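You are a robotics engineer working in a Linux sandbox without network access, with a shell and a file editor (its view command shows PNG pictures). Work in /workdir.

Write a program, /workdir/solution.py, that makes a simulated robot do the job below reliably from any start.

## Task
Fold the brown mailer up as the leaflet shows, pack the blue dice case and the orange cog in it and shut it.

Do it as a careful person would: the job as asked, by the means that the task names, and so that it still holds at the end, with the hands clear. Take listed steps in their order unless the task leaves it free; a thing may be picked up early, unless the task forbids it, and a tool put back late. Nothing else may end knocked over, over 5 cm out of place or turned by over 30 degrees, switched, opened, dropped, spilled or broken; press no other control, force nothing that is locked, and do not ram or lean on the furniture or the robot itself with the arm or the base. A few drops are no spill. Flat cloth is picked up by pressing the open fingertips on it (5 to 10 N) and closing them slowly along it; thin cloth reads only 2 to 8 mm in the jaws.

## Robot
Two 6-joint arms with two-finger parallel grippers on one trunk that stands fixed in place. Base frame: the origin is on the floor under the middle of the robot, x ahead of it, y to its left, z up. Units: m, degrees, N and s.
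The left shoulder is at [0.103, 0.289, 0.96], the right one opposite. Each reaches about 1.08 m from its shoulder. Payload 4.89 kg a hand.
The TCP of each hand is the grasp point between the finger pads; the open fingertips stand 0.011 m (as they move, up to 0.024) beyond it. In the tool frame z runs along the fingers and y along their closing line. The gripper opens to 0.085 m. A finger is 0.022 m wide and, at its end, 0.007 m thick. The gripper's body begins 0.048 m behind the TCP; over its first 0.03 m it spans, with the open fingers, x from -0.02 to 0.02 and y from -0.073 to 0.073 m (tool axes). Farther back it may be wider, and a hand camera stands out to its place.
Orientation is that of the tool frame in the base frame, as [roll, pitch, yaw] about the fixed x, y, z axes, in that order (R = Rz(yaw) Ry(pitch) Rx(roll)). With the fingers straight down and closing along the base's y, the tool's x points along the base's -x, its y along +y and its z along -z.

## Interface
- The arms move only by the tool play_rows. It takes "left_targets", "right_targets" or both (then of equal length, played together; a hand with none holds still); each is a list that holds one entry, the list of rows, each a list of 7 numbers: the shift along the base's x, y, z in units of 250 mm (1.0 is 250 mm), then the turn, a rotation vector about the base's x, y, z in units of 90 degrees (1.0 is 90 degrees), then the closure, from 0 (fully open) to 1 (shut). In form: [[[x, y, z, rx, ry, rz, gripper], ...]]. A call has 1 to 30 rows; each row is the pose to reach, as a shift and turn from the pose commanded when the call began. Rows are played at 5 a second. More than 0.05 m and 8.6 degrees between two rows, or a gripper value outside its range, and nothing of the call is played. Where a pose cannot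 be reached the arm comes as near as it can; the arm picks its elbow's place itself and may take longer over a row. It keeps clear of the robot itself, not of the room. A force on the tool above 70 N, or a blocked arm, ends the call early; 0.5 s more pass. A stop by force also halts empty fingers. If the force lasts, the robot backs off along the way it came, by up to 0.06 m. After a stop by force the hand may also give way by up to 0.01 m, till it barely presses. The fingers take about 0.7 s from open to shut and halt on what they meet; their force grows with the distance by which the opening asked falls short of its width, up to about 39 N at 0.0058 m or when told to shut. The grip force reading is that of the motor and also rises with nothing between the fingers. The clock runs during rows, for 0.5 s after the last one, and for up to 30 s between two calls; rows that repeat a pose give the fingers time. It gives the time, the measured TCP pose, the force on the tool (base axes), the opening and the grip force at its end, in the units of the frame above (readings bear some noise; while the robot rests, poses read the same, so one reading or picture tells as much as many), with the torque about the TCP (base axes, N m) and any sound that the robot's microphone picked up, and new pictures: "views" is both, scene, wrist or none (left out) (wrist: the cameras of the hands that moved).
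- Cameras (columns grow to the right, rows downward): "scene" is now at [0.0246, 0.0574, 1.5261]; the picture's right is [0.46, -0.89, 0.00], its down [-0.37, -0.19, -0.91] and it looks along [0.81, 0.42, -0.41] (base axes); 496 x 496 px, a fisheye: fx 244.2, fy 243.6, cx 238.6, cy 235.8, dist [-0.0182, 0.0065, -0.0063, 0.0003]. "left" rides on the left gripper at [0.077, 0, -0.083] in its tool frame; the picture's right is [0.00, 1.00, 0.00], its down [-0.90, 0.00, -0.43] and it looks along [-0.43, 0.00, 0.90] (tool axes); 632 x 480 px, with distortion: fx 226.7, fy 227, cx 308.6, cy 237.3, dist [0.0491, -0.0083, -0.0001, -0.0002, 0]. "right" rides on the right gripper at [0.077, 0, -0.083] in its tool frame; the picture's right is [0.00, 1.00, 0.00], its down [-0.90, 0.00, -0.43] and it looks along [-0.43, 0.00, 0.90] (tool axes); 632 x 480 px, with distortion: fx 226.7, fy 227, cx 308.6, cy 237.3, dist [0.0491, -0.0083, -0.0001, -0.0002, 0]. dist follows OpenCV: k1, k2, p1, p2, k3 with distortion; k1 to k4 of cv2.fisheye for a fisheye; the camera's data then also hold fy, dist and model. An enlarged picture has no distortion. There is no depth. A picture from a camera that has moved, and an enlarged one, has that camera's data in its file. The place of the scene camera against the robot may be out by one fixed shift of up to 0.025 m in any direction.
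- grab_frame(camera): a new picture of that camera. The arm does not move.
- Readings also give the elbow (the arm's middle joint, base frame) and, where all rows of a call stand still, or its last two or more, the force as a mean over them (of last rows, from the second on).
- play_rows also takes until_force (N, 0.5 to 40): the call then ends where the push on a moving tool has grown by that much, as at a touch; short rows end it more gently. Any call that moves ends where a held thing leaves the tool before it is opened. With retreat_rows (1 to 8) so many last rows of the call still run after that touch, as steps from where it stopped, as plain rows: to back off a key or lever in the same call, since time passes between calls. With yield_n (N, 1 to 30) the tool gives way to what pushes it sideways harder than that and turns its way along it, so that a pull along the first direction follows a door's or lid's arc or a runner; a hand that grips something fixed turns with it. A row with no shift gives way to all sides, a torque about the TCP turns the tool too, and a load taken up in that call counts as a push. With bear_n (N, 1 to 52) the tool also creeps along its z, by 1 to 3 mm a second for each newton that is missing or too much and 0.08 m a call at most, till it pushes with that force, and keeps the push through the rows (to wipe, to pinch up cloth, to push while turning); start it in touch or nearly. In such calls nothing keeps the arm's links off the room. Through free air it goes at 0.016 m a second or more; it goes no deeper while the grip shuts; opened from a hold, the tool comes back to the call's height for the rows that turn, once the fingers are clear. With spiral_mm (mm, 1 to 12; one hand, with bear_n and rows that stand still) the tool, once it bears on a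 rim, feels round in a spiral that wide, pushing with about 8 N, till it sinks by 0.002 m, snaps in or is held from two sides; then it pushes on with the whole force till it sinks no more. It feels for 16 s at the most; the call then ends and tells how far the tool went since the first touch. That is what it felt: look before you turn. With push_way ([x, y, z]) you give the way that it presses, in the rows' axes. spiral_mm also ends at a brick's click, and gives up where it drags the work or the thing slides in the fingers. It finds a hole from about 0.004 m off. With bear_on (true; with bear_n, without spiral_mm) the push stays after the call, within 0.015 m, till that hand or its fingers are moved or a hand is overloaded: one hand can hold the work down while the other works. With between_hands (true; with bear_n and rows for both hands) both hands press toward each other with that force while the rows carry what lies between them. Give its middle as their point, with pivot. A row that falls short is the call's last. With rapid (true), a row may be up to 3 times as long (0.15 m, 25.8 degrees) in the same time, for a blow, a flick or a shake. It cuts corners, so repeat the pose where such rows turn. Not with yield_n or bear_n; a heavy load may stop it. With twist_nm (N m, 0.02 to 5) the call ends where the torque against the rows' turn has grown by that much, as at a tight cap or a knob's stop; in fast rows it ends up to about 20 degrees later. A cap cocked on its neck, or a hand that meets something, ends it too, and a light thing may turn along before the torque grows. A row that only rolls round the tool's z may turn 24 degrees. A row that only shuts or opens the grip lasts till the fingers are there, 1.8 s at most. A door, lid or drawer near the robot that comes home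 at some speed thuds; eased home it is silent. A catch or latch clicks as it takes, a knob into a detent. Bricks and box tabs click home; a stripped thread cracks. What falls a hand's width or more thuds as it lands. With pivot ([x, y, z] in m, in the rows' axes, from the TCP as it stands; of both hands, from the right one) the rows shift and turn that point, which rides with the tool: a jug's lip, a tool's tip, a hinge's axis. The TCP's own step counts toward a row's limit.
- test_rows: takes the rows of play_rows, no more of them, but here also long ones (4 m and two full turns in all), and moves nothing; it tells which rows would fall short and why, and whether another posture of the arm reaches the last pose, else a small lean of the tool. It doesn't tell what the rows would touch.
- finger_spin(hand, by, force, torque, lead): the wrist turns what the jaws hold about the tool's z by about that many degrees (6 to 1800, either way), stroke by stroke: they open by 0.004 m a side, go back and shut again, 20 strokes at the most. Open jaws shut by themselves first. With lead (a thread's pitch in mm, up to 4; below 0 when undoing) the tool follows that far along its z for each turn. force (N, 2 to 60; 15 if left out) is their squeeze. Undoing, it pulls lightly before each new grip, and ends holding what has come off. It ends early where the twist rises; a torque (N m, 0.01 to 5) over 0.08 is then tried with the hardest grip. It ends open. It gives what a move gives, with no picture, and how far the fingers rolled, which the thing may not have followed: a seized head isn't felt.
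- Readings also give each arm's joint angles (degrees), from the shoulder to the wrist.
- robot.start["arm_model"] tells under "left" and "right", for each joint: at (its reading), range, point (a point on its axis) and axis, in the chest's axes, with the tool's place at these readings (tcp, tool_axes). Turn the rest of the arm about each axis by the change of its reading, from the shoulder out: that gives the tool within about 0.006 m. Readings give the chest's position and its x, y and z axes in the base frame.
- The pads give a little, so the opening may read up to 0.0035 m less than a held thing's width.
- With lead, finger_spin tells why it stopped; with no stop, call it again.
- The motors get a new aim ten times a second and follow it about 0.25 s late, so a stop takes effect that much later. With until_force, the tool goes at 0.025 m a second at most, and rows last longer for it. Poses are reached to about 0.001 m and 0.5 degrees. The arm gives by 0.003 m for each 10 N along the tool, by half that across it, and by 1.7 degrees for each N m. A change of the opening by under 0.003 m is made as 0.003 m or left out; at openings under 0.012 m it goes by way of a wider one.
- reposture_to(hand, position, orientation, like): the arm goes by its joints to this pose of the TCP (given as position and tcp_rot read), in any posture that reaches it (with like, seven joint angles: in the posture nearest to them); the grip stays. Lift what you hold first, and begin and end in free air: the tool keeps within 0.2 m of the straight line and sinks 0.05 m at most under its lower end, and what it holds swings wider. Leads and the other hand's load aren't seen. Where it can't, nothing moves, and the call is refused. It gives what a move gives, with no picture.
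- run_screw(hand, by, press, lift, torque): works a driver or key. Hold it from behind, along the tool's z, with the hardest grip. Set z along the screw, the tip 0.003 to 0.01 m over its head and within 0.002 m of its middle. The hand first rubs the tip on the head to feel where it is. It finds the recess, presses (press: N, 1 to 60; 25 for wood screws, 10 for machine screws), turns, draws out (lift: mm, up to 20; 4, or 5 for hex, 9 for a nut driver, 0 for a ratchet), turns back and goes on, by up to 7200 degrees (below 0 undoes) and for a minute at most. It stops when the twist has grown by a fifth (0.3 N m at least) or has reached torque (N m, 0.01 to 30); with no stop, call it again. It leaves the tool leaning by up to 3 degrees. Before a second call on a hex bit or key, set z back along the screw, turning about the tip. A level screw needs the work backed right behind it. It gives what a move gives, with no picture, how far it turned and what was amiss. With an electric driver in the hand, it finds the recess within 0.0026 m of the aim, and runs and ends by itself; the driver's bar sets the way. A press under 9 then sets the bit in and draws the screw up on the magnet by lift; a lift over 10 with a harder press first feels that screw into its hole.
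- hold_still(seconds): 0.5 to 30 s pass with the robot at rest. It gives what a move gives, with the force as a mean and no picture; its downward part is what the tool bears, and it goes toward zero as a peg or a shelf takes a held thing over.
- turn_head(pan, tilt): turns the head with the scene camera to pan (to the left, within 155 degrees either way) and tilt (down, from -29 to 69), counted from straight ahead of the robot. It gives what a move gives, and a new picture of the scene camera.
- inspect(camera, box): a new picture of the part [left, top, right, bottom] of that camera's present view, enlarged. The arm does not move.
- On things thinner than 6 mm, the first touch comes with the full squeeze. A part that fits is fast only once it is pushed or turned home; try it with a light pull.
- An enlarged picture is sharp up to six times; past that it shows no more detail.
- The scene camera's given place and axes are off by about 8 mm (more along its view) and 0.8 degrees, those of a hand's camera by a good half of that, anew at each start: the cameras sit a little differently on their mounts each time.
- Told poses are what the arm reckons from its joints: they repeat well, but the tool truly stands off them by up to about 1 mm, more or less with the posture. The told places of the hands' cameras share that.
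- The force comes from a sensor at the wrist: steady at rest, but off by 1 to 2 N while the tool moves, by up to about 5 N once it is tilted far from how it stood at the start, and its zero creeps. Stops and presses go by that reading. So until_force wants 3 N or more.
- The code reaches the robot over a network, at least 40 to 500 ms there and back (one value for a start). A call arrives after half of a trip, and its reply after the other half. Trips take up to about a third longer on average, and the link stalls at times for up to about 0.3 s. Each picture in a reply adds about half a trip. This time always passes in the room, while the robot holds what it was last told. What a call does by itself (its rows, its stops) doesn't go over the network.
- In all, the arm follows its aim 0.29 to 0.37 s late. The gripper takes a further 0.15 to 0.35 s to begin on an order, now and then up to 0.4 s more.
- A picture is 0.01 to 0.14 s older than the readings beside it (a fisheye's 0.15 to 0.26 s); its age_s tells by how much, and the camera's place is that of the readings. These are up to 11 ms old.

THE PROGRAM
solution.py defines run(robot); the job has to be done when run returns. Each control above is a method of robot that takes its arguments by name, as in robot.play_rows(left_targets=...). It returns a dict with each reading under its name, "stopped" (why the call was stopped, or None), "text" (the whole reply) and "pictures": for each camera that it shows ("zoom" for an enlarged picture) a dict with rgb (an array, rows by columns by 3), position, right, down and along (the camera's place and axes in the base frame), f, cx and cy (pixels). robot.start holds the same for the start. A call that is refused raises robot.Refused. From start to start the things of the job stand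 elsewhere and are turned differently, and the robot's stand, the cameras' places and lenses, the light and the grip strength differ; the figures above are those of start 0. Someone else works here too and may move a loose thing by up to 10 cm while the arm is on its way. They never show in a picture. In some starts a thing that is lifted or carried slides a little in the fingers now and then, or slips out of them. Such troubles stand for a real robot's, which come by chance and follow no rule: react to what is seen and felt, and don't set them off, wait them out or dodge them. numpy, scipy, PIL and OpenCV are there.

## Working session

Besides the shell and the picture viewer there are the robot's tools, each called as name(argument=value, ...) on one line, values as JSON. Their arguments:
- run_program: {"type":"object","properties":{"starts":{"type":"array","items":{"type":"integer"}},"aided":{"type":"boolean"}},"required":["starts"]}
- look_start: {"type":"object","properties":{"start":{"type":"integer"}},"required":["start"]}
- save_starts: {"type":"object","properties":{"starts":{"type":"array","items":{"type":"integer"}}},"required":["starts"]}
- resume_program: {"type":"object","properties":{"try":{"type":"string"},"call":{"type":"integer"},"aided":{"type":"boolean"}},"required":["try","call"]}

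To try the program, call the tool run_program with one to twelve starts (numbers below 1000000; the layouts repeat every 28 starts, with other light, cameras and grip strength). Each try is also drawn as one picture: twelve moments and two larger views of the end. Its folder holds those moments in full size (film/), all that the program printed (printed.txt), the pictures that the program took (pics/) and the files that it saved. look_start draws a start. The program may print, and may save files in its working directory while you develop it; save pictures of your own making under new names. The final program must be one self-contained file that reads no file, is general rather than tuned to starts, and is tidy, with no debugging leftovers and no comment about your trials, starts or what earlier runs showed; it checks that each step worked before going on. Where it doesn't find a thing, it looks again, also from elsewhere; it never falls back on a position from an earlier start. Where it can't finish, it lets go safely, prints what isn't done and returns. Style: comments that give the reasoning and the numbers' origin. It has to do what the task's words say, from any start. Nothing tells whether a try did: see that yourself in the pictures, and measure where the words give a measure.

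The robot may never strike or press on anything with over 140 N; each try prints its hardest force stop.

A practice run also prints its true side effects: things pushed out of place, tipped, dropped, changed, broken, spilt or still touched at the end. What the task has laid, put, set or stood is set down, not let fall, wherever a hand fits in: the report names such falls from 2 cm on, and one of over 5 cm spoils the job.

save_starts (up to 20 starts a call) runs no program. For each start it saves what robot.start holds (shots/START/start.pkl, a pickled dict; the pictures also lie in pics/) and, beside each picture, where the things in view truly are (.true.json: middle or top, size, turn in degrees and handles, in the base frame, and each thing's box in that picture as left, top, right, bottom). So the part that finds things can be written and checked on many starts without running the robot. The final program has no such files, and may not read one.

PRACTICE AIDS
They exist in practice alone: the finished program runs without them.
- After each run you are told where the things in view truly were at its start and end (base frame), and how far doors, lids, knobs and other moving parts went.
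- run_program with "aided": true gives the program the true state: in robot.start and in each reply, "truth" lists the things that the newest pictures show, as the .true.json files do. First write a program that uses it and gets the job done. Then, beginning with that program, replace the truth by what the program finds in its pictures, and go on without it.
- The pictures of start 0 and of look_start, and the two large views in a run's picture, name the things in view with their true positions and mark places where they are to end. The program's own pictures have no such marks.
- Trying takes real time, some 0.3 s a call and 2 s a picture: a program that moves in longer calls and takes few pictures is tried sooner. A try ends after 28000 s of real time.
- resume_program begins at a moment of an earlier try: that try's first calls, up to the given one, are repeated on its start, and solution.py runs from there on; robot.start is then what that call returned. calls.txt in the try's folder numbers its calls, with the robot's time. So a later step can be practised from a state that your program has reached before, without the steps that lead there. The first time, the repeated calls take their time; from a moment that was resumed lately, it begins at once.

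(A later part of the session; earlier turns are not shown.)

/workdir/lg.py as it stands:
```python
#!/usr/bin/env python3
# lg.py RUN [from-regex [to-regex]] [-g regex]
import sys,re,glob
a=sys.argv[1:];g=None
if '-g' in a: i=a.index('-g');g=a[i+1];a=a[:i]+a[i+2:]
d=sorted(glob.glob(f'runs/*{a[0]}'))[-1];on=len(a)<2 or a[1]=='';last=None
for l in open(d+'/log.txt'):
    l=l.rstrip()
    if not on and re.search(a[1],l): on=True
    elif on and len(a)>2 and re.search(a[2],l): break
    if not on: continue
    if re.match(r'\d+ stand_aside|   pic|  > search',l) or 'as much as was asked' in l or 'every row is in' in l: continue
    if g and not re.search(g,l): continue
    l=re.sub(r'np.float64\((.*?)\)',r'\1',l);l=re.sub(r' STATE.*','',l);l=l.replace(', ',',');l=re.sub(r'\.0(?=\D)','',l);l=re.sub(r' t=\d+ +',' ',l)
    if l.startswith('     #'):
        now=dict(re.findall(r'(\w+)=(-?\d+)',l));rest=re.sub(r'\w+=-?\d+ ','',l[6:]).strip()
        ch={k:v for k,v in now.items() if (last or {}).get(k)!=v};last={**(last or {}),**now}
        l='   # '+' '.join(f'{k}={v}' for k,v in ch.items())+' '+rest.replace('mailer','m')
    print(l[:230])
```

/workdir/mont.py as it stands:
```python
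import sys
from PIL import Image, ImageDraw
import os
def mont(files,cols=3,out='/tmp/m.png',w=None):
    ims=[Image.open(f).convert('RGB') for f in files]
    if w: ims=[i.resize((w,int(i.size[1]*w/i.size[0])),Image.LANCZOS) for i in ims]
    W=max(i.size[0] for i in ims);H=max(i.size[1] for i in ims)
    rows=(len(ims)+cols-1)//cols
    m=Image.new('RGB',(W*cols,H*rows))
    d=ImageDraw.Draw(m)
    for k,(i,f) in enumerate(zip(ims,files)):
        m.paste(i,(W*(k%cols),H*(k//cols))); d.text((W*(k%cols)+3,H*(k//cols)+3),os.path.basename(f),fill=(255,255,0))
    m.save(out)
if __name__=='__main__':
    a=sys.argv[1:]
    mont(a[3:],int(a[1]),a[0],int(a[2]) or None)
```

run_program(starts=[100,101,102,103,104,105,106,107,108,109,110,111], aided=false)

```text
start 100: the program ran to its end; ended at 718 s after 319 calls; force stops 0; side effects: none; picture: runs/048_start100/film.png
truly, at the start (base frame, m): brown mailer middle [0.708, -0.007, 0.741], turned -172.0 degrees; blue dice case middle [0.606, -0.416, 0.749], turned -178.0 degrees; brown mailer inside top [0.708, -0.011, 0.743], turned -172.0 degrees; orange cog middle [0.878, 0.375, 0.748], turned 168.0 degrees; brown mailer tuck flap middle [0.742, -0.254, 0.741], turned to -0.0 degrees (shut 90.0, open 0.0); brown mailer right lid wing middle [0.626, -0.189, 0.741], turned to 0.0 degrees (shut 90.0, open 0.0); brown mailer lid middle [0.731, -0.175, 0.741], turned to -0.0 degrees (shut 90.0, open 0.0); brown mailer front wall middle [0.696, 0.077, 0.741], turned to 0.0 degrees (shut 90.0, open 0.0); brown mailer right front ear middle [0.583, 0.061, 0.741], turned to -0.0 degrees (shut 90.0, open 0.0); brown mailer right back ear middle [0.606, -0.106, 0.741], turned to 0.0 degrees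 (shut 90.0, open 0.0); brown mailer left lid wing middle [0.835, -0.161, 0.741], turned to 0.0 degrees (shut 90.0, open 0.0); brown mailer back wall middle [0.719, -0.092, 0.741], turned to -0.0 degrees (shut 90.0, open 0.0); brown mailer left front ear middle [0.809, 0.092, 0.741], turned to -0.0 degrees (shut 90.0, open 0.0); brown mailer left back ear middle [0.832, -0.075, 0.741], turned to 0.0 degrees (shut 90.0, open 0.0); brown mailer right outer wall middle [0.584, -0.024, 0.741], turned to -0.0 degrees (shut 90.0, open 0.0); brown mailer right wall top middle [0.549, -0.029, 0.741], turned to -0.0 degrees (shut 90.0, open 0.0)
truly, at the end (base frame, m): brown mailer middle [0.626, 0.007, 0.741], turned -89.0 degrees; blue dice case middle [0.63, -0.04, 0.752], turned -180.0 degrees; brown mailer inside top [0.63, 0.007, 0.743], turned -89.0 degrees; orange cog middle [0.623, 0.024, 0.751], turned 168.0 degrees
truly, parts that move: brown mailer tuck flap turns from 90 (shut) to 0 (open) degrees: -0 at the start, -0 to 113.2 on the way, 88.1 at the end; brown mailer right lid wing turns from 90 (shut) to 0 (open) degrees: 0 at the start, 0 to 160.6 on the way, 92.6 at the end; brown mailer lid turns from 90 (shut) to 0 (open) degrees: -0 at the start, -2.3 to 91.5 on the way, 91.5 at the end; brown mailer front wall turns from 90 (shut) to 0 (open) degrees: 0 at the start, -2.8 to 161.7 on the way, 89.3 at the end; brown mailer right front ear turns from 90 (shut) to 0 (open) degrees: -0 at the start, -74.9 to 160.7 on the way, 89.5 at the end; brown mailer right back ear turns from 90 (shut) to 0 (open) degrees: 0 at the start, -77.8 to 165.8 on the way, 89.5 at the end; brown mailer left lid wing turns from 90 (shut) to 0 (open) degrees: 0 at the start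, 0 to 162.7 on the way, 92.7 at the end; brown mailer back wall turns from 90 (shut) to 0 (open) degrees: -0 at the start, -0.2 to 162.3 on the way, 91 at the end
The mailer is folded, packed and shut.

start 101: the program ran to its end; ended at 655 s after 296 calls; force stops 0; side effects: none; picture: runs/048_start101/film.png
truly, at the start (base frame, m): brown mailer middle [0.681, -0.03, 0.741], turned -148.0 degrees; blue dice case middle [0.635, -0.345, 0.749], turned -22.0 degrees; brown mailer inside top [0.683, -0.034, 0.743], turned -148.0 degrees; orange cog middle [0.621, 0.175, 0.748], turned 117.0 degrees; brown mailer right lid wing middle [0.681, -0.23, 0.741], turned to 0.0 degrees (shut 90.0, open 0.0); brown mailer right back ear middle [0.628, -0.162, 0.741], turned to 0.0 degrees (shut 90.0, open 0.0); brown mailer tuck flap middle [0.812, -0.243, 0.741], turned to -0.0 degrees (shut 90.0, open 0.0); brown mailer lid middle [0.77, -0.174, 0.741], turned to -0.0 degrees (shut 90.0, open 0.0); brown mailer back wall middle [0.726, -0.103, 0.741], turned to -0.0 degrees (shut 90.0, open 0.0); brown mailer front wall middle [0.636, 0.042, 0.741], turned to 0.0 degrees (shut 90.0, open 0.0); brown mailer right outer wall middle [0.575, -0.096, 0.741], turned to -0.0 degrees (shut 90.0, open 0.0); brown mailer right wall top middle [0.545, -0.114, 0.741], turned to -0.0 degrees (shut 90.0, open 0.0); brown mailer right inner wall middle [0.516, -0.132, 0.741], turned to 0.0 degrees (shut 90.0, open 0.0); brown mailer right front ear middle [0.54, -0.018, 0.741], turned to -0.0 degrees (shut 90.0, open 0.0); brown mailer left front ear middle [0.734, 0.101, 0.741], turned to -0.0 degrees (shut 90.0, open 0.0); brown mailer left lid wing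 middle [0.86, -0.119, 0.741], turned to 0.0 degrees (shut 90.0, open 0.0)
truly, at the end (base frame, m): brown mailer middle [0.627, 0.007, 0.741], turned -90.0 degrees; blue dice case middle [0.629, -0.041, 0.752], turned 1.0 degrees; brown mailer inside top [0.631, 0.007, 0.743], turned -90.0 degrees; orange cog middle [0.627, 0.024, 0.751], turned 118.0 degrees
truly, parts that move: brown mailer right lid wing turns from 90 (shut) to 0 (open) degrees: 0 at the start, 0 to 163.1 on the way, 93.7 at the end; brown mailer right back ear turns from 90 (shut) to 0 (open) degrees: 0 at the start, -78.1 to 165.3 on the way, 89.5 at the end; brown mailer tuck flap turns from 90 (shut) to 0 (open) degrees: -0 at the start, -0 to 112.2 on the way, 88.1 at the end; brown mailer lid turns from 90 (shut) to 0 (open) degrees: -0 at the start, -2.3 to 91.5 on the way, 91.4 at the end; brown mailer back wall turns from 90 (shut) to 0 (open) degrees: -0 at the start, -0.3 to 162.4 on the way, 91 at the end; brown mailer front wall turns from 90 (shut) to 0 (open) degrees: 0 at the start, -3 to 161.8 on the way, 89.3 at the end; brown mailer right outer wall turns from 90 (shut) to 0 (open) degrees: -0 at the start, -0 to 90.4 on the way, 89.6 at the end; brown mailer right wall top turns from 90 (shut) to 0 (open) degrees: -0 at the start, -0 to 98.2 on the way, 88.6 at the end
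The mailer is folded, packed and shut.

start 102: the program ran to its end; ended at 697 s after 328 calls; force stops 0; side effects: none; picture: runs/048_start102/film.png
truly, at the start (base frame, m): brown mailer middle [0.784, -0.032, 0.741], turned 114.0 degrees; blue dice case middle [0.629, -0.488, 0.749], turned -61.0 degrees; brown mailer inside top [0.78, -0.034, 0.743], turned 114.0 degrees; orange cog middle [0.609, 0.264, 0.748], turned -95.0 degrees; brown mailer left lid wing middle [0.672, -0.198, 0.741], turned to 0.0 degrees (shut 90.0, open 0.0); brown mailer right inner wall middle [0.704, 0.145, 0.741], turned to 0.0 degrees (shut 90.0, open 0.0); brown mailer left back ear middle [0.754, -0.17, 0.741], turned to 0.0 degrees (shut 90.0, open 0.0); brown mailer right wall top middle [0.718, 0.114, 0.741], turned to 0.0 degrees (shut 90.0, open 0.0); brown mailer right back ear middle [0.66, 0.037, 0.741], turned to 0.0 degrees (shut 90.0, open 0.0); brown mailer right outer wall middle [0.732, 0.082, 0.741], turned to -0.0 degrees (shut 90.0, open 0.0); brown mailer left inner wall middle [0.863, -0.209, 0.741], turned to 0.0 degrees (shut 90.0, open 0.0); brown mailer tuck flap middle [0.556, -0.135, 0.741], turned to -0.0 degrees (shut 90.0, open 0.0); brown mailer left wall top middle [0.849, -0.178, 0.741], turned to 0.0 degrees (shut 90.0, open 0.0); brown mailer right lid wing middle [0.586, -0.006, 0.741], turned to 0.0 degrees (shut 90.0, open 0.0); brown mailer lid middle [0.629, -0.102, 0.741], turned to -0.0 degrees (shut 90.0, open 0.0); brown mailer left outer wall middle [0.835, -0.146, 0.741], turned to -0.0 degrees (shut 90.0, open 0.0)
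truly, at the end (base frame, m): brown mailer middle [0.527, 0.006, 0.741], turned -90.0 degrees; blue dice case middle [0.529, -0.042, 0.752], turned 0.0 degrees; brown mailer inside top [0.531, 0.006, 0.743], turned -90.0 degrees; orange cog middle [0.526, 0.022, 0.751], turned -98.0 degrees; brown mailer left wall top middle [0.527, 0.096, 0.804], turned to 93.2 degrees (shut 90.0, open 0.0)
truly, parts that move: brown mailer left lid wing turns from 90 (shut) to 0 (open) degrees: 0 at the start, 0 to 161 on the way, 90.6 at the end; brown mailer right inner wall turns from 90 (shut) to 0 (open) degrees: 0 at the start, 0 to 102.8 on the way, 91.4 at the end; brown mailer left back ear turns from 90 (shut) to 0 (open) degrees: 0 at the start, -78.2 to 166 on the way, 89.5 at the end; brown mailer right wall top turns from 90 (shut) to 0 (open) degrees: 0 at the start, 0 to 99.4 on the way, 88 at the end; brown mailer right back ear turns from 90 (shut) to 0 (open) degrees: 0 at the start, -78.2 to 164.7 on the way, 89.5 at the end; brown mailer right outer wall turns from 90 (shut) to 0 (open) degrees: -0 at the start, -0 to 90.4 on the way, 89.6 at the end; brown mailer left inner wall turns from 90 (shut) to 0 (open) degrees: 0 at the start, 0 to 107.6 on the way, 86.2 at the end; brown mailer tuck flap turns from 90 (shut) to 0 (open) degrees: -0 at the start, -0 to 108.8 on the way, 88.2 at the end
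The mailer is folded, packed and shut.

start 103: the program ran to its end; ended at 723 s after 307 calls; force stops 0; side effects: none; picture: runs/048_start103/film.png
truly, at the start (base frame, m): brown mailer middle [0.69, 0.09, 0.741], turned -155.0 degrees; blue dice case middle [0.774, -0.274, 0.749], turned 165.0 degrees; brown mailer inside top [0.692, 0.086, 0.743], turned -155.0 degrees; orange cog middle [0.89, 0.282, 0.748], turned -123.0 degrees; brown mailer left front ear middle [0.757, 0.214, 0.741], turned to -0.0 degrees (shut 90.0, open 0.0); brown mailer front wall middle [0.654, 0.167, 0.741], turned to 0.0 degrees (shut 90.0, open 0.0); brown mailer right lid wing middle [0.667, -0.109, 0.741], turned to 0.0 degrees (shut 90.0, open 0.0); brown mailer left outer wall middle [0.803, 0.143, 0.741], turned to -0.0 degrees (shut 90.0, open 0.0); brown mailer right back ear middle [0.623, -0.035, 0.741], turned to 0.0 degrees (shut 90.0, open 0.0); brown mailer left wall top middle [0.835, 0.157, 0.741], turned to 0.0 degrees (shut 90.0, open 0.0); brown mailer left inner wall middle [0.866, 0.172, 0.741], turned to 0.0 degrees (shut 90.0, open 0.0); brown mailer right inner wall middle [0.514, 0.007, 0.741], turned to -0.0 degrees (shut 90.0, open 0.0); brown mailer lid middle [0.762, -0.064, 0.741], turned to -0.0 degrees (shut 90.0, open 0.0); brown mailer right wall top middle [0.545, 0.022, 0.741], turned to -0.0 degrees (shut 90.0, open 0.0); brown mailer tuck flap middle [0.796, -0.137, 0.741], turned to -0.0 degrees (shut 90.0, open 0.0); brown mailer right front ear middle [0.551, 0.118, 0.741], turned to -0.0 degrees (shut 90.0, open 0.0)
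truly, at the end (base frame, m): brown mailer middle [0.626, 0.006, 0.741], turned -89.0 degrees; blue dice case middle [0.63, -0.041, 0.752], turned -179.0 degrees; brown mailer inside top [0.63, 0.006, 0.743], turned -89.0 degrees; orange cog middle [0.624, 0.023, 0.751], turned -122.0 degrees
truly, parts that move: brown mailer left front ear turns from 90 (shut) to 0 (open) degrees: -0 at the start, -75.4 to 162.7 on the way, 89.5 at the end; brown mailer front wall turns from 90 (shut) to 0 (open) degrees: 0 at the start, -2.8 to 161.9 on the way, 89.3 at the end; brown mailer right lid wing turns from 90 (shut) to 0 (open) degrees: 0 at the start, 0 to 160.9 on the way, 92.3 at the end; brown mailer left outer wall turns from 90 (shut) to 0 (open) degrees: -0 at the start, -0.1 to 90.4 on the way, 89.6 at the end; brown mailer right back ear turns from 90 (shut) to 0 (open) degrees: 0 at the start, -77.9 to 165.2 on the way, 89.5 at the end; brown mailer left wall top turns from 90 (shut) to 0 (open) degrees: 0 at the start, -0.5 to 98.2 on the way, 93.8 at the end; brown mailer left inner wall turns from 90 (shut) to 0 (open) degrees: 0 at the start, 0 to 100.7 on the way, 85.5 at the end; brown mailer right inner wall turns from 90 (shut) to 0 (open) degrees: -0 at the start, -0 to 100.5 on the way, 93.6 at the end
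The mailer is folded, packed and shut.

start 104: the program ran to its end; ended at 636 s after 297 calls; force stops 0; side effects: none; picture: runs/048_start104/film.png
truly, at the start (base frame, m): brown mailer middle [0.622, 0.1, 0.741], turned -101.0 degrees; blue dice case middle [0.71, -0.179, 0.749], turned 31.0 degrees; brown mailer inside top [0.626, 0.1, 0.743], turned -101.0 degrees; orange cog middle [0.828, 0.328, 0.748], turned -107.0 degrees; brown mailer left inner wall middle [0.658, 0.291, 0.741], turned to 0.0 degrees (shut 90.0, open 0.0); brown mailer left wall top middle [0.652, 0.258, 0.741], turned to 0.0 degrees (shut 90.0, open 0.0); brown mailer left outer wall middle [0.645, 0.223, 0.741], turned to -0.0 degrees (shut 90.0, open 0.0); brown mailer left front ear middle [0.561, 0.228, 0.741], turned to -0.0 degrees (shut 90.0, open 0.0); brown mailer left back ear middle [0.726, 0.197, 0.741], turned to 0.0 degrees (shut 90.0, open 0.0); brown mailer right inner wall middle [0.587, -0.09, 0.741], turned to 0.0 degrees (shut 90.0, open 0.0); brown mailer right wall top middle [0.593, -0.057, 0.741], turned to 0.0 degrees (shut 90.0, open 0.0); brown mailer front wall middle [0.539, 0.116, 0.741], turned to 0.0 degrees (shut 90.0, open 0.0); brown mailer left lid wing middle [0.809, 0.173, 0.741], turned to 0.0 degrees (shut 90.0, open 0.0); brown mailer right outer wall middle [0.599, -0.022, 0.741], turned to -0.0 degrees (shut 90.0, open 0.0); brown mailer back wall middle [0.707, 0.085, 0.741], turned to -0.0 degrees (shut 90.0, open 0.0); brown mailer right front ear middle [0.519, 0.004, 0.741], turned to -0.0 degrees (shut 90.0, open 0.0)
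truly, at the end (base frame, m): brown mailer middle [0.627, 0.004, 0.741], turned -90.0 degrees; blue dice case middle [0.629, -0.045, 0.752], turned 0.0 degrees; brown mailer inside top [0.631, 0.004, 0.743], turned -90.0 degrees; orange cog middle [0.626, 0.021, 0.751], turned -107.0 degrees
truly, parts that move: brown mailer left inner wall turns from 90 (shut) to 0 (open) degrees: 0 at the start, 0 to 100.7 on the way, 94.3 at the end; brown mailer left wall top turns from 90 (shut) to 0 (open) degrees: 0 at the start, -0.5 to 97.5 on the way, 85 at the end; brown mailer left outer wall turns from 90 (shut) to 0 (open) degrees: -0 at the start, -0 to 90.4 on the way, 89.6 at the end; brown mailer left front ear turns from 90 (shut) to 0 (open) degrees: -0 at the start, -74.5 to 162.9 on the way, 89.5 at the end; brown mailer left back ear turns from 90 (shut) to 0 (open) degrees: 0 at the start, -77.9 to 163.7 on the way, 89.5 at the end; brown mailer right inner wall turns from 90 (shut) to 0 (open) degrees: 0 at the start, 0 to 100.7 on the way, 92.5 at the end; brown mailer right wall top turns from 90 (shut) to 0 (open) degrees: 0 at the start, 0 to 99.3 on the way, 86.9 at the end; brown mailer front wall turns from 90 (shut) to 0 (open) degrees: 0 at the start, -2.7 to 161.6 on the way, 89.3 at the end
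The mailer is folded, packed and shut.

start 105: the program ran to its end; ended at 723 s after 294 calls; force stops 0; side effects: none; picture: runs/048_start105/film.png
truly, at the start (base frame, m): brown mailer middle [0.658, -0.077, 0.741], turned -101.0 degrees; blue dice case middle [0.777, -0.414, 0.749], turned 114.0 degrees; brown mailer inside top [0.662, -0.078, 0.743], turned -101.0 degrees; orange cog middle [0.825, 0.088, 0.748], turned -126.0 degrees; brown mailer right inner wall middle [0.622, -0.268, 0.741], turned to 0.0 degrees (shut 90.0, open 0.0); brown mailer left front ear middle [0.596, 0.05, 0.741], turned to -0.0 degrees (shut 90.0, open 0.0); brown mailer left inner wall middle [0.693, 0.114, 0.741], turned to 0.0 degrees (shut 90.0, open 0.0); brown mailer right wall top middle [0.629, -0.234, 0.741], turned to 0.0 degrees (shut 90.0, open 0.0); brown mailer left wall top middle [0.687, 0.08, 0.741], turned to 0.0 degrees (shut 90.0, open 0.0); brown mailer left outer wall middle [0.681, 0.046, 0.741], turned to -0.0 degrees (shut 90.0, open 0.0); brown mailer right outer wall middle [0.635, -0.2, 0.741], turned to -0.0 degrees (shut 90.0, open 0.0); brown mailer right front ear middle [0.554, -0.174, 0.741], turned to -0.0 degrees (shut 90.0, open 0.0); brown mailer right back ear middle [0.72, -0.204, 0.741], turned to 0.0 degrees (shut 90.0, open 0.0); brown mailer front wall middle [0.574, -0.062, 0.741], turned to 0.0 degrees (shut 90.0, open 0.0); brown mailer left back ear middle [0.761, 0.019, 0.741], turned to 0.0 degrees (shut 90.0, open 0.0); brown mailer right lid wing middle [0.805, -0.212, 0.741], turned to 0.0 degrees (shut 90.0, open 0.0)
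truly, at the end (base frame, m): brown mailer middle [0.575, 0.009, 0.741], turned -89.0 degrees; blue dice case middle [0.577, -0.04, 0.752], turned -179.0 degrees; brown mailer inside top [0.579, 0.009, 0.743], turned -89.0 degrees; orange cog middle [0.575, 0.025, 0.751], turned -125.0 degrees
truly, parts that move: brown mailer right inner wall turns from 90 (shut) to 0 (open) degrees: 0 at the start, 0 to 100.4 on the way, 93.2 at the end; brown mailer left front ear turns from 90 (shut) to 0 (open) degrees: -0 at the start, -75.1 to 162.1 on the way, 89.5 at the end; brown mailer left inner wall turns from 90 (shut) to 0 (open) degrees: 0 at the start, 0 to 100.6 on the way, 86 at the end; brown mailer right wall top turns from 90 (shut) to 0 (open) degrees: 0 at the start, 0 to 98.4 on the way, 86.1 at the end; brown mailer left wall top turns from 90 (shut) to 0 (open) degrees: 0 at the start, -0.5 to 99 on the way, 93.3 at the end; brown mailer left outer wall turns from 90 (shut) to 0 (open) degrees: -0 at the start, -0.1 to 90.4 on the way, 89.6 at the end; brown mailer right outer wall turns from 90 (shut) to 0 (open) degrees: -0 at the start, -0 to 90.4 on the way, 89.6 at the end; brown mailer right front ear turns from 90 (shut) to 0 (open) degrees: -0 at the start, -75.1 to 160 on the way, 89.5 at the end
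The mailer is folded, packed and shut.

start 106: the program ran to its end; ended at 692 s after 297 calls; force stops 0; side effects: none; picture: runs/048_start106/film.png
truly, at the start (base frame, m): brown mailer middle [0.777, -0.156, 0.741], turned 46.0 degrees; blue dice case middle [0.815, -0.413, 0.749], turned 114.0 degrees; brown mailer inside top [0.774, -0.153, 0.743], turned 46.0 degrees; orange cog middle [0.533, 0.111, 0.748], turned -37.0 degrees; brown mailer tuck flap middle [0.596, 0.016, 0.741], turned to -0.0 degrees (shut 90.0, open 0.0); brown mailer left inner wall middle [0.643, -0.297, 0.741], turned to 0.0 degrees (shut 90.0, open 0.0); brown mailer lid middle [0.654, -0.039, 0.741], turned to -0.0 degrees (shut 90.0, open 0.0); brown mailer left wall top middle [0.667, -0.272, 0.741], turned to 0.0 degrees (shut 90.0, open 0.0); brown mailer right lid wing middle [0.727, 0.037, 0.741], turned to 0.0 degrees (shut 90.0, open 0.0); brown mailer left lid wing middle [0.582, -0.115, 0.741], turned to 0.0 degrees (shut 90.0, open 0.0); brown mailer left front ear middle [0.76, -0.296, 0.741], turned to -0.0 degrees (shut 90.0, open 0.0); brown mailer left outer wall middle [0.691, -0.247, 0.741], turned to -0.0 degrees (shut 90.0, open 0.0); brown mailer back wall middle [0.715, -0.097, 0.741], turned to -0.0 degrees (shut 90.0, open 0.0); brown mailer right back ear middle [0.795, -0.016, 0.741], turned to 0.0 degrees (shut 90.0, open 0.0); brown mailer left back ear middle [0.638, -0.18, 0.741], turned to 0.0 degrees (shut 90.0, open 0.0); brown mailer front wall middle [0.839, -0.215, 0.741], turned to 0.0 degrees (shut 90.0, open 0.0)
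truly, at the end (base frame, m): brown mailer middle [0.576, 0.006, 0.741], turned -89.0 degrees; blue dice case middle [0.575, -0.042, 0.752], turned -180.0 degrees; brown mailer inside top [0.58, 0.006, 0.743], turned -89.0 degrees; orange cog middle [0.574, 0.022, 0.751], turned -41.0 degrees
truly, parts that move: brown mailer tuck flap turns from 90 (shut) to 0 (open) degrees: -0 at the start, -0 to 107.8 on the way, 88.2 at the end; brown mailer left inner wall turns from 90 (shut) to 0 (open) degrees: 0 at the start, 0 to 100.4 on the way, 87.7 at the end; brown mailer lid turns from 90 (shut) to 0 (open) degrees: -0 at the start, -2 to 91.4 on the way, 91.4 at the end; brown mailer left wall top turns from 90 (shut) to 0 (open) degrees: 0 at the start, -0.5 to 99 on the way, 91.7 at the end; brown mailer right lid wing turns from 90 (shut) to 0 (open) degrees: 0 at the start, 0 to 158.7 on the way, 90.6 at the end; brown mailer left lid wing turns from 90 (shut) to 0 (open) degrees: 0 at the start, 0 to 159.8 on the way, 91.4 at the end; brown mailer left front ear turns from 90 (shut) to 0 (open) degrees: -0 at the start, -73.5 to 164.3 on the way, 89.5 at the end; brown mailer left outer wall turns from 90 (shut) to 0 (open) degrees: -0 at the start, -0 to 90.4 on the way, 89.6 at the end
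The mailer is folded, packed and shut.

start 107: the program ran to its end; ended at 690 s after 334 calls; force stops 0; side effects: none; picture: runs/048_start107/film.png
truly, at the start (base frame, m): brown mailer middle [0.698, -0.111, 0.741], turned -134.0 degrees; blue dice case middle [0.463, -0.377, 0.749], turned 70.0 degrees; brown mailer inside top [0.701, -0.114, 0.743], turned -134.0 degrees; orange cog middle [0.846, 0.131, 0.748], turned 25.0 degrees; brown mailer right inner wall middle [0.563, -0.25, 0.741], turned to 0.0 degrees (shut 90.0, open 0.0); brown mailer right wall top middle [0.587, -0.226, 0.741], turned to 0.0 degrees (shut 90.0, open 0.0); brown mailer right outer wall middle [0.611, -0.201, 0.741], turned to -0.0 degrees (shut 90.0, open 0.0); brown mailer right back ear middle [0.679, -0.251, 0.741], turned to 0.0 degrees (shut 90.0, open 0.0); brown mailer right front ear middle [0.558, -0.134, 0.741], turned to -0.0 degrees (shut 90.0, open 0.0); brown mailer right lid wing middle [0.746, -0.305, 0.741], turned to 0.0 degrees (shut 90.0, open 0.0); brown mailer left front ear middle [0.717, 0.029, 0.741], turned to -0.0 degrees (shut 90.0, open 0.0); brown mailer front wall middle [0.637, -0.052, 0.741], turned to 0.0 degrees (shut 90.0, open 0.0); brown mailer back wall middle [0.759, -0.171, 0.741], turned to -0.0 degrees (shut 90.0, open 0.0); brown mailer lid middle [0.819, -0.229, 0.741], turned to -0.0 degrees (shut 90.0, open 0.0); brown mailer left outer wall middle [0.785, -0.022, 0.741], turned to -0.0 degrees (shut 90.0, open 0.0); brown mailer left wall top middle [0.81, 0.003, 0.741], turned to 0.0 degrees (shut 90.0, open 0.0)
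truly, at the end (base frame, m): brown mailer middle [0.528, 0.005, 0.741], turned -90.0 degrees; blue dice case middle [0.532, -0.042, 0.752], turned 0.0 degrees; brown mailer inside top [0.532, 0.005, 0.743], turned -90.0 degrees; orange cog middle [0.527, 0.022, 0.751], turned 27.0 degrees; brown mailer left wall top middle [0.527, 0.095, 0.804], turned to 93.2 degrees (shut 90.0, open 0.0); brown mailer right wall top middle [0.528, -0.085, 0.805], turned to 88.1 degrees (shut 90.0, open 0.0)
truly, parts that move: brown mailer right inner wall turns from 90 (shut) to 0 (open) degrees: 0 at the start, 0 to 102.6 on the way, 91.3 at the end; brown mailer right wall top turns from 90 (shut) to 0 (open) degrees: 0 at the start, 0 to 99.3 on the way, 88.1 at the end; brown mailer right outer wall turns from 90 (shut) to 0 (open) degrees: -0 at the start, -0 to 90.4 on the way, 89.6 at the end; brown mailer right back ear turns from 90 (shut) to 0 (open) degrees: 0 at the start, -78.1 to 165.7 on the way, 89.5 at the end; brown mailer right front ear turns from 90 (shut) to 0 (open) degrees: -0 at the start, -75.1 to 161.2 on the way, 89.5 at the end; brown mailer right lid wing turns from 90 (shut) to 0 (open) degrees: 0 at the start, 0 to 159.1 on the way, 90.7 at the end; brown mailer left front ear turns from 90 (shut) to 0 (open) degrees: -0 at the start, -75.1 to 160.6 on the way, 89.5 at the end; brown mailer front wall turns from 90 (shut) to 0 (open) degrees: 0 at the start, -3.1 to 161.8 on the way, 89.3 at the end
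The mailer is folded, packed and shut.

start 108: the program ran to its end; ended at 694 s after 296 calls; force stops 0; side effects: none; picture: runs/048_start108/film.png
truly, at the start (base frame, m): brown mailer middle [0.694, -0.121, 0.741], turned 86.0 degrees; blue dice case middle [0.579, -0.43, 0.749], turned -108.0 degrees; brown mailer inside top [0.69, -0.121, 0.743], turned 86.0 degrees; orange cog middle [0.687, 0.203, 0.748], turned -18.0 degrees; brown mailer right lid wing middle [0.533, -0.003, 0.741], turned to 0.0 degrees (shut 90.0, open 0.0); brown mailer right back ear middle [0.619, -0.001, 0.741], turned to 0.0 degrees (shut 90.0, open 0.0); brown mailer right inner wall middle [0.709, 0.072, 0.741], turned to 0.0 degrees (shut 90.0, open 0.0); brown mailer right wall top middle [0.706, 0.038, 0.741], turned to 0.0 degrees (shut 90.0, open 0.0); brown mailer right outer wall middle [0.704, 0.004, 0.741], turned to -0.0 degrees (shut 90.0, open 0.0); brown mailer left lid wing middle [0.517, -0.213, 0.741], turned to 0.0 degrees (shut 90.0, open 0.0); brown mailer left back ear middle [0.602, -0.228, 0.741], turned to 0.0 degrees (shut 90.0, open 0.0); brown mailer left inner wall middle [0.68, -0.315, 0.741], turned to 0.0 degrees (shut 90.0, open 0.0); brown mailer left wall top middle [0.682, -0.28, 0.741], turned to 0.0 degrees (shut 90.0, open 0.0); brown mailer lid middle [0.525, -0.108, 0.741], turned to -0.0 degrees (shut 90.0, open 0.0); brown mailer left outer wall middle [0.685, -0.246, 0.741], turned to -0.0 degrees (shut 90.0, open 0.0); brown mailer back wall middle [0.609, -0.115, 0.741], turned to -0.0 degrees (shut 90.0, open 0.0)
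truly, at the end (base frame, m): brown mailer middle [0.577, 0.004, 0.741], turned -89.0 degrees; blue dice case middle [0.577, -0.043, 0.752], turned -180.0 degrees; brown mailer inside top [0.581, 0.004, 0.743], turned -89.0 degrees; orange cog middle [0.577, 0.022, 0.751], turned -17.0 degrees
truly, parts that move: brown mailer right lid wing turns from 90 (shut) to 0 (open) degrees: 0 at the start, 0 to 163.9 on the way, 94.3 at the end; brown mailer right back ear turns from 90 (shut) to 0 (open) degrees: 0 at the start, -77.9 to 165.9 on the way, 89.5 at the end; brown mailer right inner wall turns from 90 (shut) to 0 (open) degrees: 0 at the start, 0 to 100.6 on the way, 91.6 at the end; brown mailer right wall top turns from 90 (shut) to 0 (open) degrees: 0 at the start, 0 to 98.5 on the way, 87.7 at the end; brown mailer right outer wall turns from 90 (shut) to 0 (open) degrees: -0 at the start, -0 to 90.4 on the way, 89.6 at the end; brown mailer left lid wing turns from 90 (shut) to 0 (open) degrees: 0 at the start, 0 to 157.9 on the way, 89.1 at the end; brown mailer left back ear turns from 90 (shut) to 0 (open) degrees: 0 at the start, -77.9 to 164 on the way, 89.5 at the end; brown mailer left inner wall turns from 90 (shut) to 0 (open) degrees: 0 at the start, 0 to 103.1 on the way, 92.9 at the end
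The mailer is folded, packed and shut.

start 109: the program ran to its end; ended at 764 s after 324 calls; force stops 0; side effects: none; picture: runs/048_start109/film.png
truly, at the start (base frame, m): brown mailer middle [0.611, -0.126, 0.741], turned -150.0 degrees; blue dice case middle [0.628, -0.466, 0.749], turned 50.0 degrees; brown mailer inside top [0.613, -0.13, 0.743], turned -150.0 degrees; orange cog middle [0.516, 0.187, 0.748], turned -10.0 degrees; brown mailer left front ear middle [0.666, 0.004, 0.741], turned to -0.0 degrees (shut 90.0, open 0.0); brown mailer front wall middle [0.568, -0.053, 0.741], turned to 0.0 degrees (shut 90.0, open 0.0); brown mailer left outer wall middle [0.719, -0.063, 0.741], turned to -0.0 degrees (shut 90.0, open 0.0); brown mailer left wall top middle [0.749, -0.045, 0.741], turned to 0.0 degrees (shut 90.0, open 0.0); brown mailer left inner wall middle [0.778, -0.028, 0.741], turned to 0.0 degrees (shut 90.0, open 0.0); brown mailer left back ear middle [0.752, -0.141, 0.741], turned to 0.0 degrees (shut 90.0, open 0.0); brown mailer right lid wing middle [0.606, -0.326, 0.741], turned to 0.0 degrees (shut 90.0, open 0.0); brown mailer right back ear middle [0.555, -0.256, 0.741], turned to 0.0 degrees (shut 90.0, open 0.0); brown mailer right front ear middle [0.47, -0.111, 0.741], turned to -0.0 degrees (shut 90.0, open 0.0); brown mailer right inner wall middle [0.444, -0.224, 0.741], turned to 0.0 degrees (shut 90.0, open 0.0); brown mailer right wall top middle [0.473, -0.207, 0.741], turned to 0.0 degrees (shut 90.0, open 0.0); brown mailer back wall middle [0.654, -0.2, 0.741], turned to -0.0 degrees (shut 90.0, open 0.0)
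truly, at the end (base frame, m): brown mailer middle [0.478, 0.006, 0.741], turned -90.0 degrees; blue dice case middle [0.479, -0.044, 0.752], turned 1.0 degrees; brown mailer inside top [0.482, 0.006, 0.743], turned -90.0 degrees; orange cog middle [0.476, 0.023, 0.751], turned -9.0 degrees; brown mailer left wall top middle [0.477, 0.097, 0.805], turned to 88.3 degrees (shut 90.0, open 0.0); brown mailer right wall top middle [0.478, -0.084, 0.805], turned to 89.0 degrees (shut 90.0, open 0.0)
truly, parts that move: brown mailer left front ear turns from 90 (shut) to 0 (open) degrees: -0 at the start, -75 to 161.8 on the way, 89.5 at the end; brown mailer front wall turns from 90 (shut) to 0 (open) degrees: 0 at the start, -2.8 to 161.8 on the way, 89.3 at the end; brown mailer left outer wall turns from 90 (shut) to 0 (open) degrees: -0 at the start, -0 to 90.4 on the way, 89.6 at the end; brown mailer left wall top turns from 90 (shut) to 0 (open) degrees: 0 at the start, -0.5 to 89.1 on the way, 88.3 at the end; brown mailer left inner wall turns from 90 (shut) to 0 (open) degrees: 0 at the start, 0 to 102 on the way, 91 at the end; brown mailer left back ear turns from 90 (shut) to 0 (open) degrees: 0 at the start, -77.2 to 163 on the way, 89.5 at the end; brown mailer right lid wing turns from 90 (shut) to 0 (open) degrees: 0 at the start, 0 to 160.9 on the way, 93 at the end; brown mailer right back ear turns from 90 (shut) to 0 (open) degrees: 0 at the start, -77.2 to 164.4 on the way, 89.5 at the end
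The mailer is folded, packed and shut.

start 110: the program ran to its end; ended at 676 s after 296 calls; force stops 0; side effects: none; picture: runs/048_start110/film.png
truly, at the start (base frame, m): brown mailer middle [0.506, -0.049, 0.741], turned -99.0 degrees; blue dice case middle [0.701, -0.249, 0.749], turned 29.0 degrees; brown mailer inside top [0.51, -0.05, 0.743], turned -99.0 degrees; orange cog middle [0.682, 0.16, 0.748], turned 62.0 degrees; brown mailer left inner wall middle [0.535, 0.143, 0.741], turned to 0.0 degrees (shut 90.0, open 0.0); brown mailer left wall top middle [0.53, 0.109, 0.741], turned to 0.0 degrees (shut 90.0, open 0.0); brown mailer left outer wall middle [0.525, 0.074, 0.741], turned to -0.0 degrees (shut 90.0, open 0.0); brown mailer right lid wing middle [0.657, -0.179, 0.741], turned to 0.0 degrees (shut 90.0, open 0.0); brown mailer right back ear middle [0.571, -0.174, 0.741], turned to 0.0 degrees (shut 90.0, open 0.0); brown mailer left back ear middle [0.606, 0.05, 0.741], turned to 0.0 degrees (shut 90.0, open 0.0); brown mailer left front ear middle [0.44, 0.076, 0.741], turned to -0.0 degrees (shut 90.0, open 0.0); brown mailer right inner wall middle [0.476, -0.241, 0.741], turned to 0.0 degrees (shut 90.0, open 0.0); brown mailer right wall top middle [0.481, -0.207, 0.741], turned to 0.0 degrees (shut 90.0, open 0.0); brown mailer right outer wall middle [0.487, -0.173, 0.741], turned to -0.0 degrees (shut 90.0, open 0.0); brown mailer left lid wing middle [0.689, 0.029, 0.741], turned to 0.0 degrees (shut 90.0, open 0.0); brown mailer lid middle [0.673, -0.075, 0.741], turned to -0.0 degrees (shut 90.0, open 0.0)
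truly, at the end (base frame, m): brown mailer middle [0.478, 0.005, 0.741], turned -90.0 degrees; blue dice case middle [0.482, -0.042, 0.752], turned 0.0 degrees; brown mailer inside top [0.482, 0.005, 0.743], turned -90.0 degrees; orange cog middle [0.475, 0.022, 0.751], turned 64.0 degrees; brown mailer left wall top middle [0.478, 0.095, 0.805], turned to 87.7 degrees (shut 90.0, open 0.0); brown mailer right wall top middle [0.479, -0.086, 0.805], turned to 86.8 degrees (shut 90.0, open 0.0)
truly, parts that move: brown mailer left inner wall turns from 90 (shut) to 0 (open) degrees: 0 at the start, 0 to 100.6 on the way, 91.6 at the end; brown mailer left wall top turns from 90 (shut) to 0 (open) degrees: 0 at the start, -0.5 to 95.6 on the way, 87.7 at the end; brown mailer left outer wall turns from 90 (shut) to 0 (open) degrees: -0 at the start, -0 to 90.4 on the way, 89.6 at the end; brown mailer right lid wing turns from 90 (shut) to 0 (open) degrees: 0 at the start, 0 to 161.4 on the way, 92.2 at the end; brown mailer right back ear turns from 90 (shut) to 0 (open) degrees: 0 at the start, -77.6 to 166.5 on the way, 89.5 at the end; brown mailer left back ear turns from 90 (shut) to 0 (open) degrees: 0 at the start, -77.6 to 161.1 on the way, 89.5 at the end; brown mailer left front ear turns from 90 (shut) to 0 (open) degrees: -0 at the start, -75.7 to 163.7 on the way, 89.5 at the end; brown mailer right inner wall turns from 90 (shut) to 0 (open) degrees: 0 at the start, 0 to 100.4 on the way, 92.6 at the end
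The mailer is folded, packed and shut.

start 111: the program ran to its end; ended at 669 s after 299 calls; force stops 0; side effects: none; picture: runs/048_start111/film.png
truly, at the start (base frame, m): brown mailer middle [0.741, 0.153, 0.741], turned 140.0 degrees; blue dice case middle [0.709, -0.269, 0.749], turned -35.0 degrees; brown mailer inside top [0.738, 0.15, 0.743], turned 140.0 degrees; orange cog middle [0.674, 0.431, 0.748], turned -46.0 degrees; brown mailer tuck flap middle [0.58, -0.038, 0.741], turned to -0.0 degrees (shut 90.0, open 0.0); brown mailer right front ear middle [0.708, 0.291, 0.741], turned to -0.0 degrees (shut 90.0, open 0.0); brown mailer right inner wall middle [0.593, 0.278, 0.741], turned to 0.0 degrees (shut 90.0, open 0.0); brown mailer right wall top middle [0.619, 0.256, 0.741], turned to 0.0 degrees (shut 90.0, open 0.0); brown mailer lid middle [0.632, 0.023, 0.741], turned to -0.0 degrees (shut 90.0, open 0.0); brown mailer right outer wall middle [0.645, 0.234, 0.741], turned to -0.0 degrees (shut 90.0, open 0.0); brown mailer left lid wing middle [0.712, -0.045, 0.741], turned to 0.0 degrees (shut 90.0, open 0.0); brown mailer right lid wing middle [0.551, 0.091, 0.741], turned to 0.0 degrees (shut 90.0, open 0.0); brown mailer back wall middle [0.686, 0.087, 0.741], turned to -0.0 degrees (shut 90.0, open 0.0); brown mailer front wall middle [0.796, 0.218, 0.741], turned to 0.0 degrees (shut 90.0, open 0.0); brown mailer left back ear middle [0.774, 0.015, 0.741], turned to 0.0 degrees (shut 90.0, open 0.0); brown mailer right back ear middle [0.6, 0.162, 0.741], turned to 0.0 degrees (shut 90.0, open 0.0)
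truly, at the end (base frame, m): brown mailer middle [0.625, 0.005, 0.742], turned -90.0 degrees; blue dice case middle [0.625, -0.044, 0.752], turned 0.0 degrees; brown mailer inside top [0.629, 0.005, 0.743], turned -90.0 degrees; orange cog middle [0.624, 0.021, 0.752], turned -45.0 degrees
truly, parts that move: brown mailer tuck flap turns from 90 (shut) to 0 (open) degrees: -0 at the start, -0 to 108.9 on the way, 88.1 at the end; brown mailer right front ear turns from 90 (shut) to 0 (open) degrees: -0 at the start, -74.6 to 163.5 on the way, 89.5 at the end; brown mailer right inner wall turns from 90 (shut) to 0 (open) degrees: 0 at the start, 0 to 109.1 on the way, 94.2 at the end; brown mailer right wall top turns from 90 (shut) to 0 (open) degrees: 0 at the start, 0 to 99.3 on the way, 85.1 at the end; brown mailer lid turns from 90 (shut) to 0 (open) degrees: -0 at the start, -2.1 to 91.5 on the way, 91.5 at the end; brown mailer right outer wall turns from 90 (shut) to 0 (open) degrees: -0 at the start, -0 to 90.4 on the way, 89.6 at the end; brown mailer left lid wing turns from 90 (shut) to 0 (open) degrees: 0 at the start, 0 to 159.1 on the way, 90.1 at the end; brown mailer right lid wing turns from 90 (shut) to 0 (open) degrees: 0 at the start, 0 to 159.7 on the way, 92 at the end
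The mailer is folded, packed and shut.
```

```bash
cd /workdir; cp -r src old/src_048; ./chk.py 048 | cut -c1-260; ls runs/048_start100/film; for d in runs/048_*; do grep -h "lid_is_down\|crease_tuck" $d/log.txt | grep '>' | tr '\n' ' '; echo; done | sort | uniq -c
```

```text
048_start100 maxF (38, 'set_long_walls') things 17 cal 2 | 
048_start101 maxF (39, 'set_long_walls') things 21 cal 2 | 
048_start102 maxF (38, 'set_long_walls') things 21 cal 2 | 65 square_up moved 0,2/-4; 79 square_up moved -8,0/-4; 256 slip in lower_into; 259 pack nothing
048_start103 maxF (38, 'set_long_walls') things 23 cal 2 | 
048_start104 maxF (38, 'set_long_walls') things 21 cal 2 | 
048_start105 maxF (39, 'set_long_walls') things 17 cal 2 | 
048_start106 maxF (38, 'set_long_walls') things 17 cal 2 | 
048_start107 maxF (38, 'set_long_walls') things 23 cal 2 | 66 square_up moved 0,1/-4
048_start108 maxF (43, 'set_long_walls') things 17 cal 2 | 
048_start109 maxF (38, 'set_long_walls') things 21 cal 2 | 50 square_up moved 0,1/-4; 64 square_up moved -10,1/-6; 252 slip in lower_into; 255 pack nothing
048_start110 maxF (38, 'set_long_walls') things 21 cal 2 | 
048_start111 maxF (39, 'set_long_walls') things 18 cal 2 | 
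00_0s.png
01_21s.png
02_61s.png
03_92s.png
04_120s.png
05_172s.png
06_214s.png
07_302s.png
08_379s.png
09_471s.png
10_655s.png
11_718s.png
     12   > crease_tuck True   > lid_is_down True 
```

View /workdir/runs/048_start111/film.png

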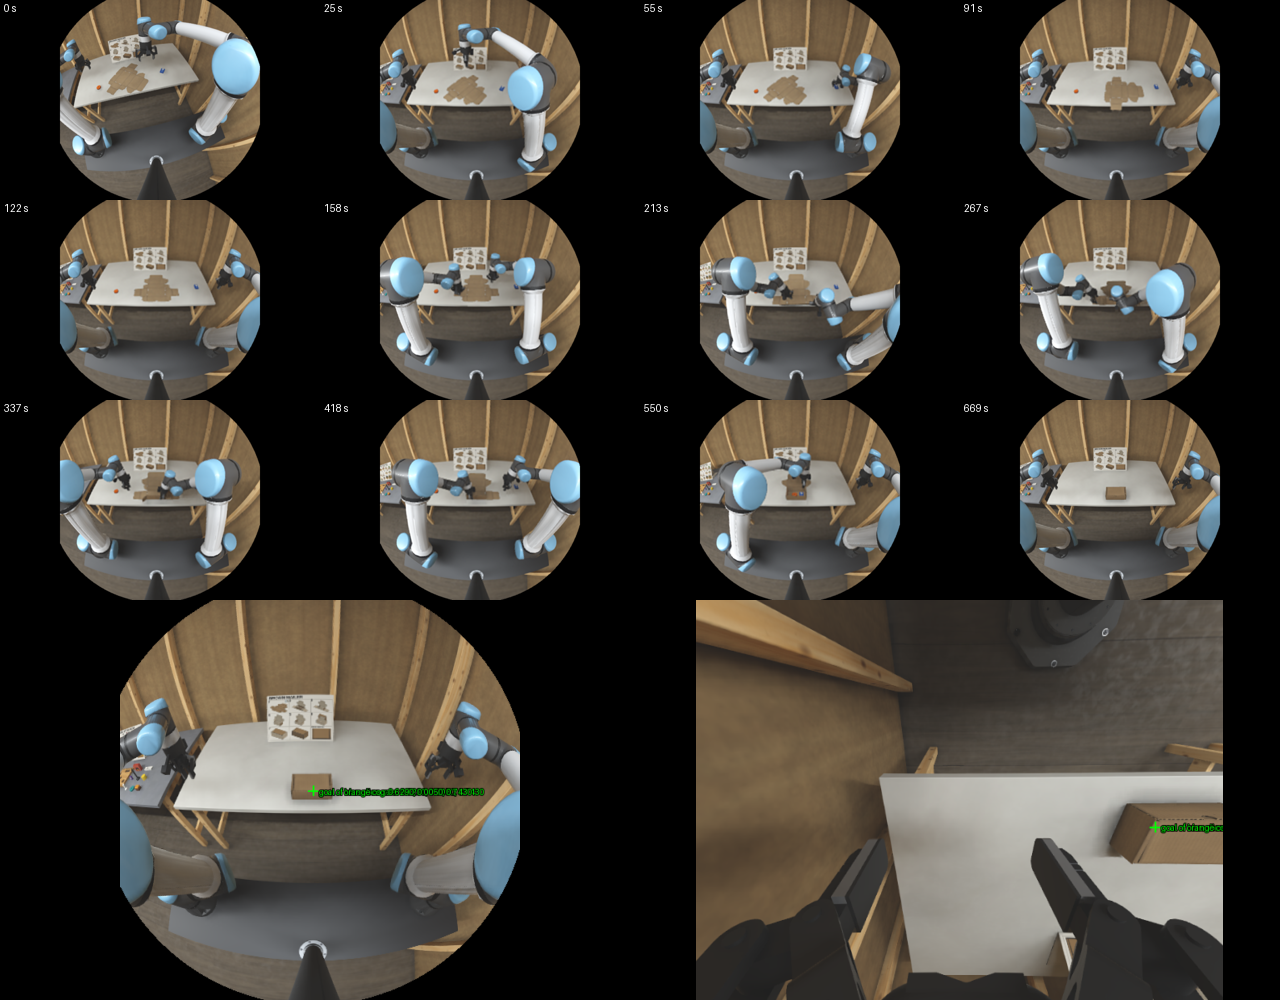

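```bash
cd /workdir; fs=""; for d in runs/048_*; do f=$(ls $d/pics/*_right.png | tail -1); cp $f /tmp/lid_${d##*start}.png; fs="$fs /tmp/lid_${d##*start}.png"; done; python3 mont.py /tmp/m.png 4 320 $fs; for s in 103 107 111; do echo "-- $s"; ./lg.py 048_start$s -g 'find_thing|^==' | grep -v "== s\(et\|ta\|ur\)\|== fold" | sed 's/  > find_thing (.the //; s/,\[\])//' | cut -c1-60 | tr '\n' ';' | cut -c1-1500; echo; done; for d in runs/048_*; do grep -A1 "heard" $d/log.txt | grep -o "heard: [a-z, ]*\|[a-z_]*:[0-9]\+" | tr '\n' ' '; echo; done
```

```text
-- 103
== clear_space () after call 18;blue dice case',([774.6,-271.9,740],-14);orange cog',([888.7,282.7,740],-26.5);blue dice case',([774.6,-271.9,740],-14);blue dice case',([773,-272.5,740],-14);blue dice case',([689.7,-289.5,740],-14);blue dice case',([688,-290.6,740],-14);blue dice case',([743.8,-442.9,740],0);orange cog',([888.7,282.7,740],-26.5);orange cog',([888.7,282.7,740],-26.5);orange cog',([890.3,281.1,740],41.2);blue dice case',([743.8,-442.9,740],0);orange cog',([739.1,443.5,740],-21.8);== square_up () after call 64;== pack () after call 209;blue dice case',([742.1,-443,739.7],0);blue dice case',([742.1,-443,739.7],0);blue dice case',([739.7,-444,739.7],0);blue dice case',([619.3,1.6,820.7],-0.8);blue dice case',([632.3,-0.1,742.7],-0.8);blue dice case',([629.5,-46.2,742.7],-0.8);orange cog',([739.3,444.9,739.7],90);orange cog',([739.3,443.9,739.7],-90);orange cog',([740.3,443.9,739.7],41.2);orange cog',([624.9,16.8,820.7],65.2);orange cog',([626.4,16.1,742.7],-0.8);== shut () after call 264;

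-- 107
== clear_space () after call 18;blue dice case',([463.8,-376.6,740],69.3);orange cog',([845.5,129.1,740],-45.1);blue dice case',([463.8,-376.6,740],69.3);blue dice case',([464.2,-374.3,740],69.3);blue dice case',([636.8,-445.7,740],-0.1);orange cog',([846.1,129.3,740],89.9);orange cog',([844.9,129.6,740],-45.1);orange cog',([847.1,130.3,740],-68.3);blue dice case',([636.8,-445.7,740],-0.1);orange cog',([642.1,442.5,740],-21.9);== square_up () after call 53;== pack () after call 225;blue dice case',([638.1,-444.6,739.7],-0.1);blue dice case',([637.1,-444.6,739.7],-0.1);blue dice case',([636.1,-445.5,739.7],-0.1);blue dice case',([522.4,-1.8,820.7],-1.6);blue dice case',([533.5,-0.6,742.7],-1.6);blue dice case',([530.1,-48.4,742.7],-1.6);orange cog',([643.3,442.5,739.7],-90.1);orange cog',([643.3,442.5,739.7],-90.1);orange cog',([642.7,444.1,739.7],30.2);orange cog',([651.3,392.9,739.7],-90.1);orange cog',([651.9,394.1,739.7],28.5);orange cog',([525.4,16.5,820.7],-85.8);orange cog',([530.9,15.9,742.7],-6.3);== shut () after call 290;

-- 111
== clear_space () after call 18;blue dice case',([708,-267.9,740],-33.7);orange cog',([673.3,430.5,740],-18.4);blue dice case',([707.7,-267.7,740],-33.7);blue dice case',([708.8,-267.2,740],-33.7);blue dice case',([739.5,-444.2,740],-0);orange cog',([673.6,430.3,740],-21.8);== square_up () after call 37;== pack () after call 197;blue dice case',([739.4,-444,739.5],0.1);blue dice case',([739.4,-444,739.5],0.1);blue dice case',([681.1,-416.3,739.5],0.1);blue dice case',([680.5,-416.3,739.5],0.1);blue dice case',([610.4,1.8,820.5],-0.4);blue dice case',([623.9,0.7,742.5],-0.4);blue dice case',([621.6,-46.9,742.5],-0.5);orange cog',([673.2,429.9,739.5],-89.9);orange cog',([673.2,429.9,739.5],-89.9);orange cog',([671.1,429.8,739.5],-49.3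);orange cog',([618.1,16.3,820.5],-0.4);orange cog',([620.2,16.1,742.5],28.6);== shut () after call 256;

heard: click, click lock_strip:1327 heard: click, click lock_strip:1327 
heard: click, click lock_strip:1329 heard: click, click lock_strip:1327 
heard: click, click lock_strip:1329 heard: click, click lock_strip:1327 
heard: click, click lock_strip:1325 heard: click, click lock_strip:1325 
heard: click, click lock_strip:1325 heard: click, click lock_strip:1325 
heard: click, click lock_strip:1325 heard: click, click lock_strip:1325 
heard: click, click lock_strip:1325 heard: click, click lock_strip:1325 
heard: click, click lock_strip:1329 heard: click, click lock_strip:1327 
heard: click, click lock_strip:1327 heard: click, click lock_strip:1325 
heard: click, click lock_strip:1329 heard: click, click lock_strip:1325 
heard: click, click lock_strip:1325 heard: click, click lock_strip:1325 
heard: click, click lock_strip:1327 heard: click, click lock_strip:1329 
```

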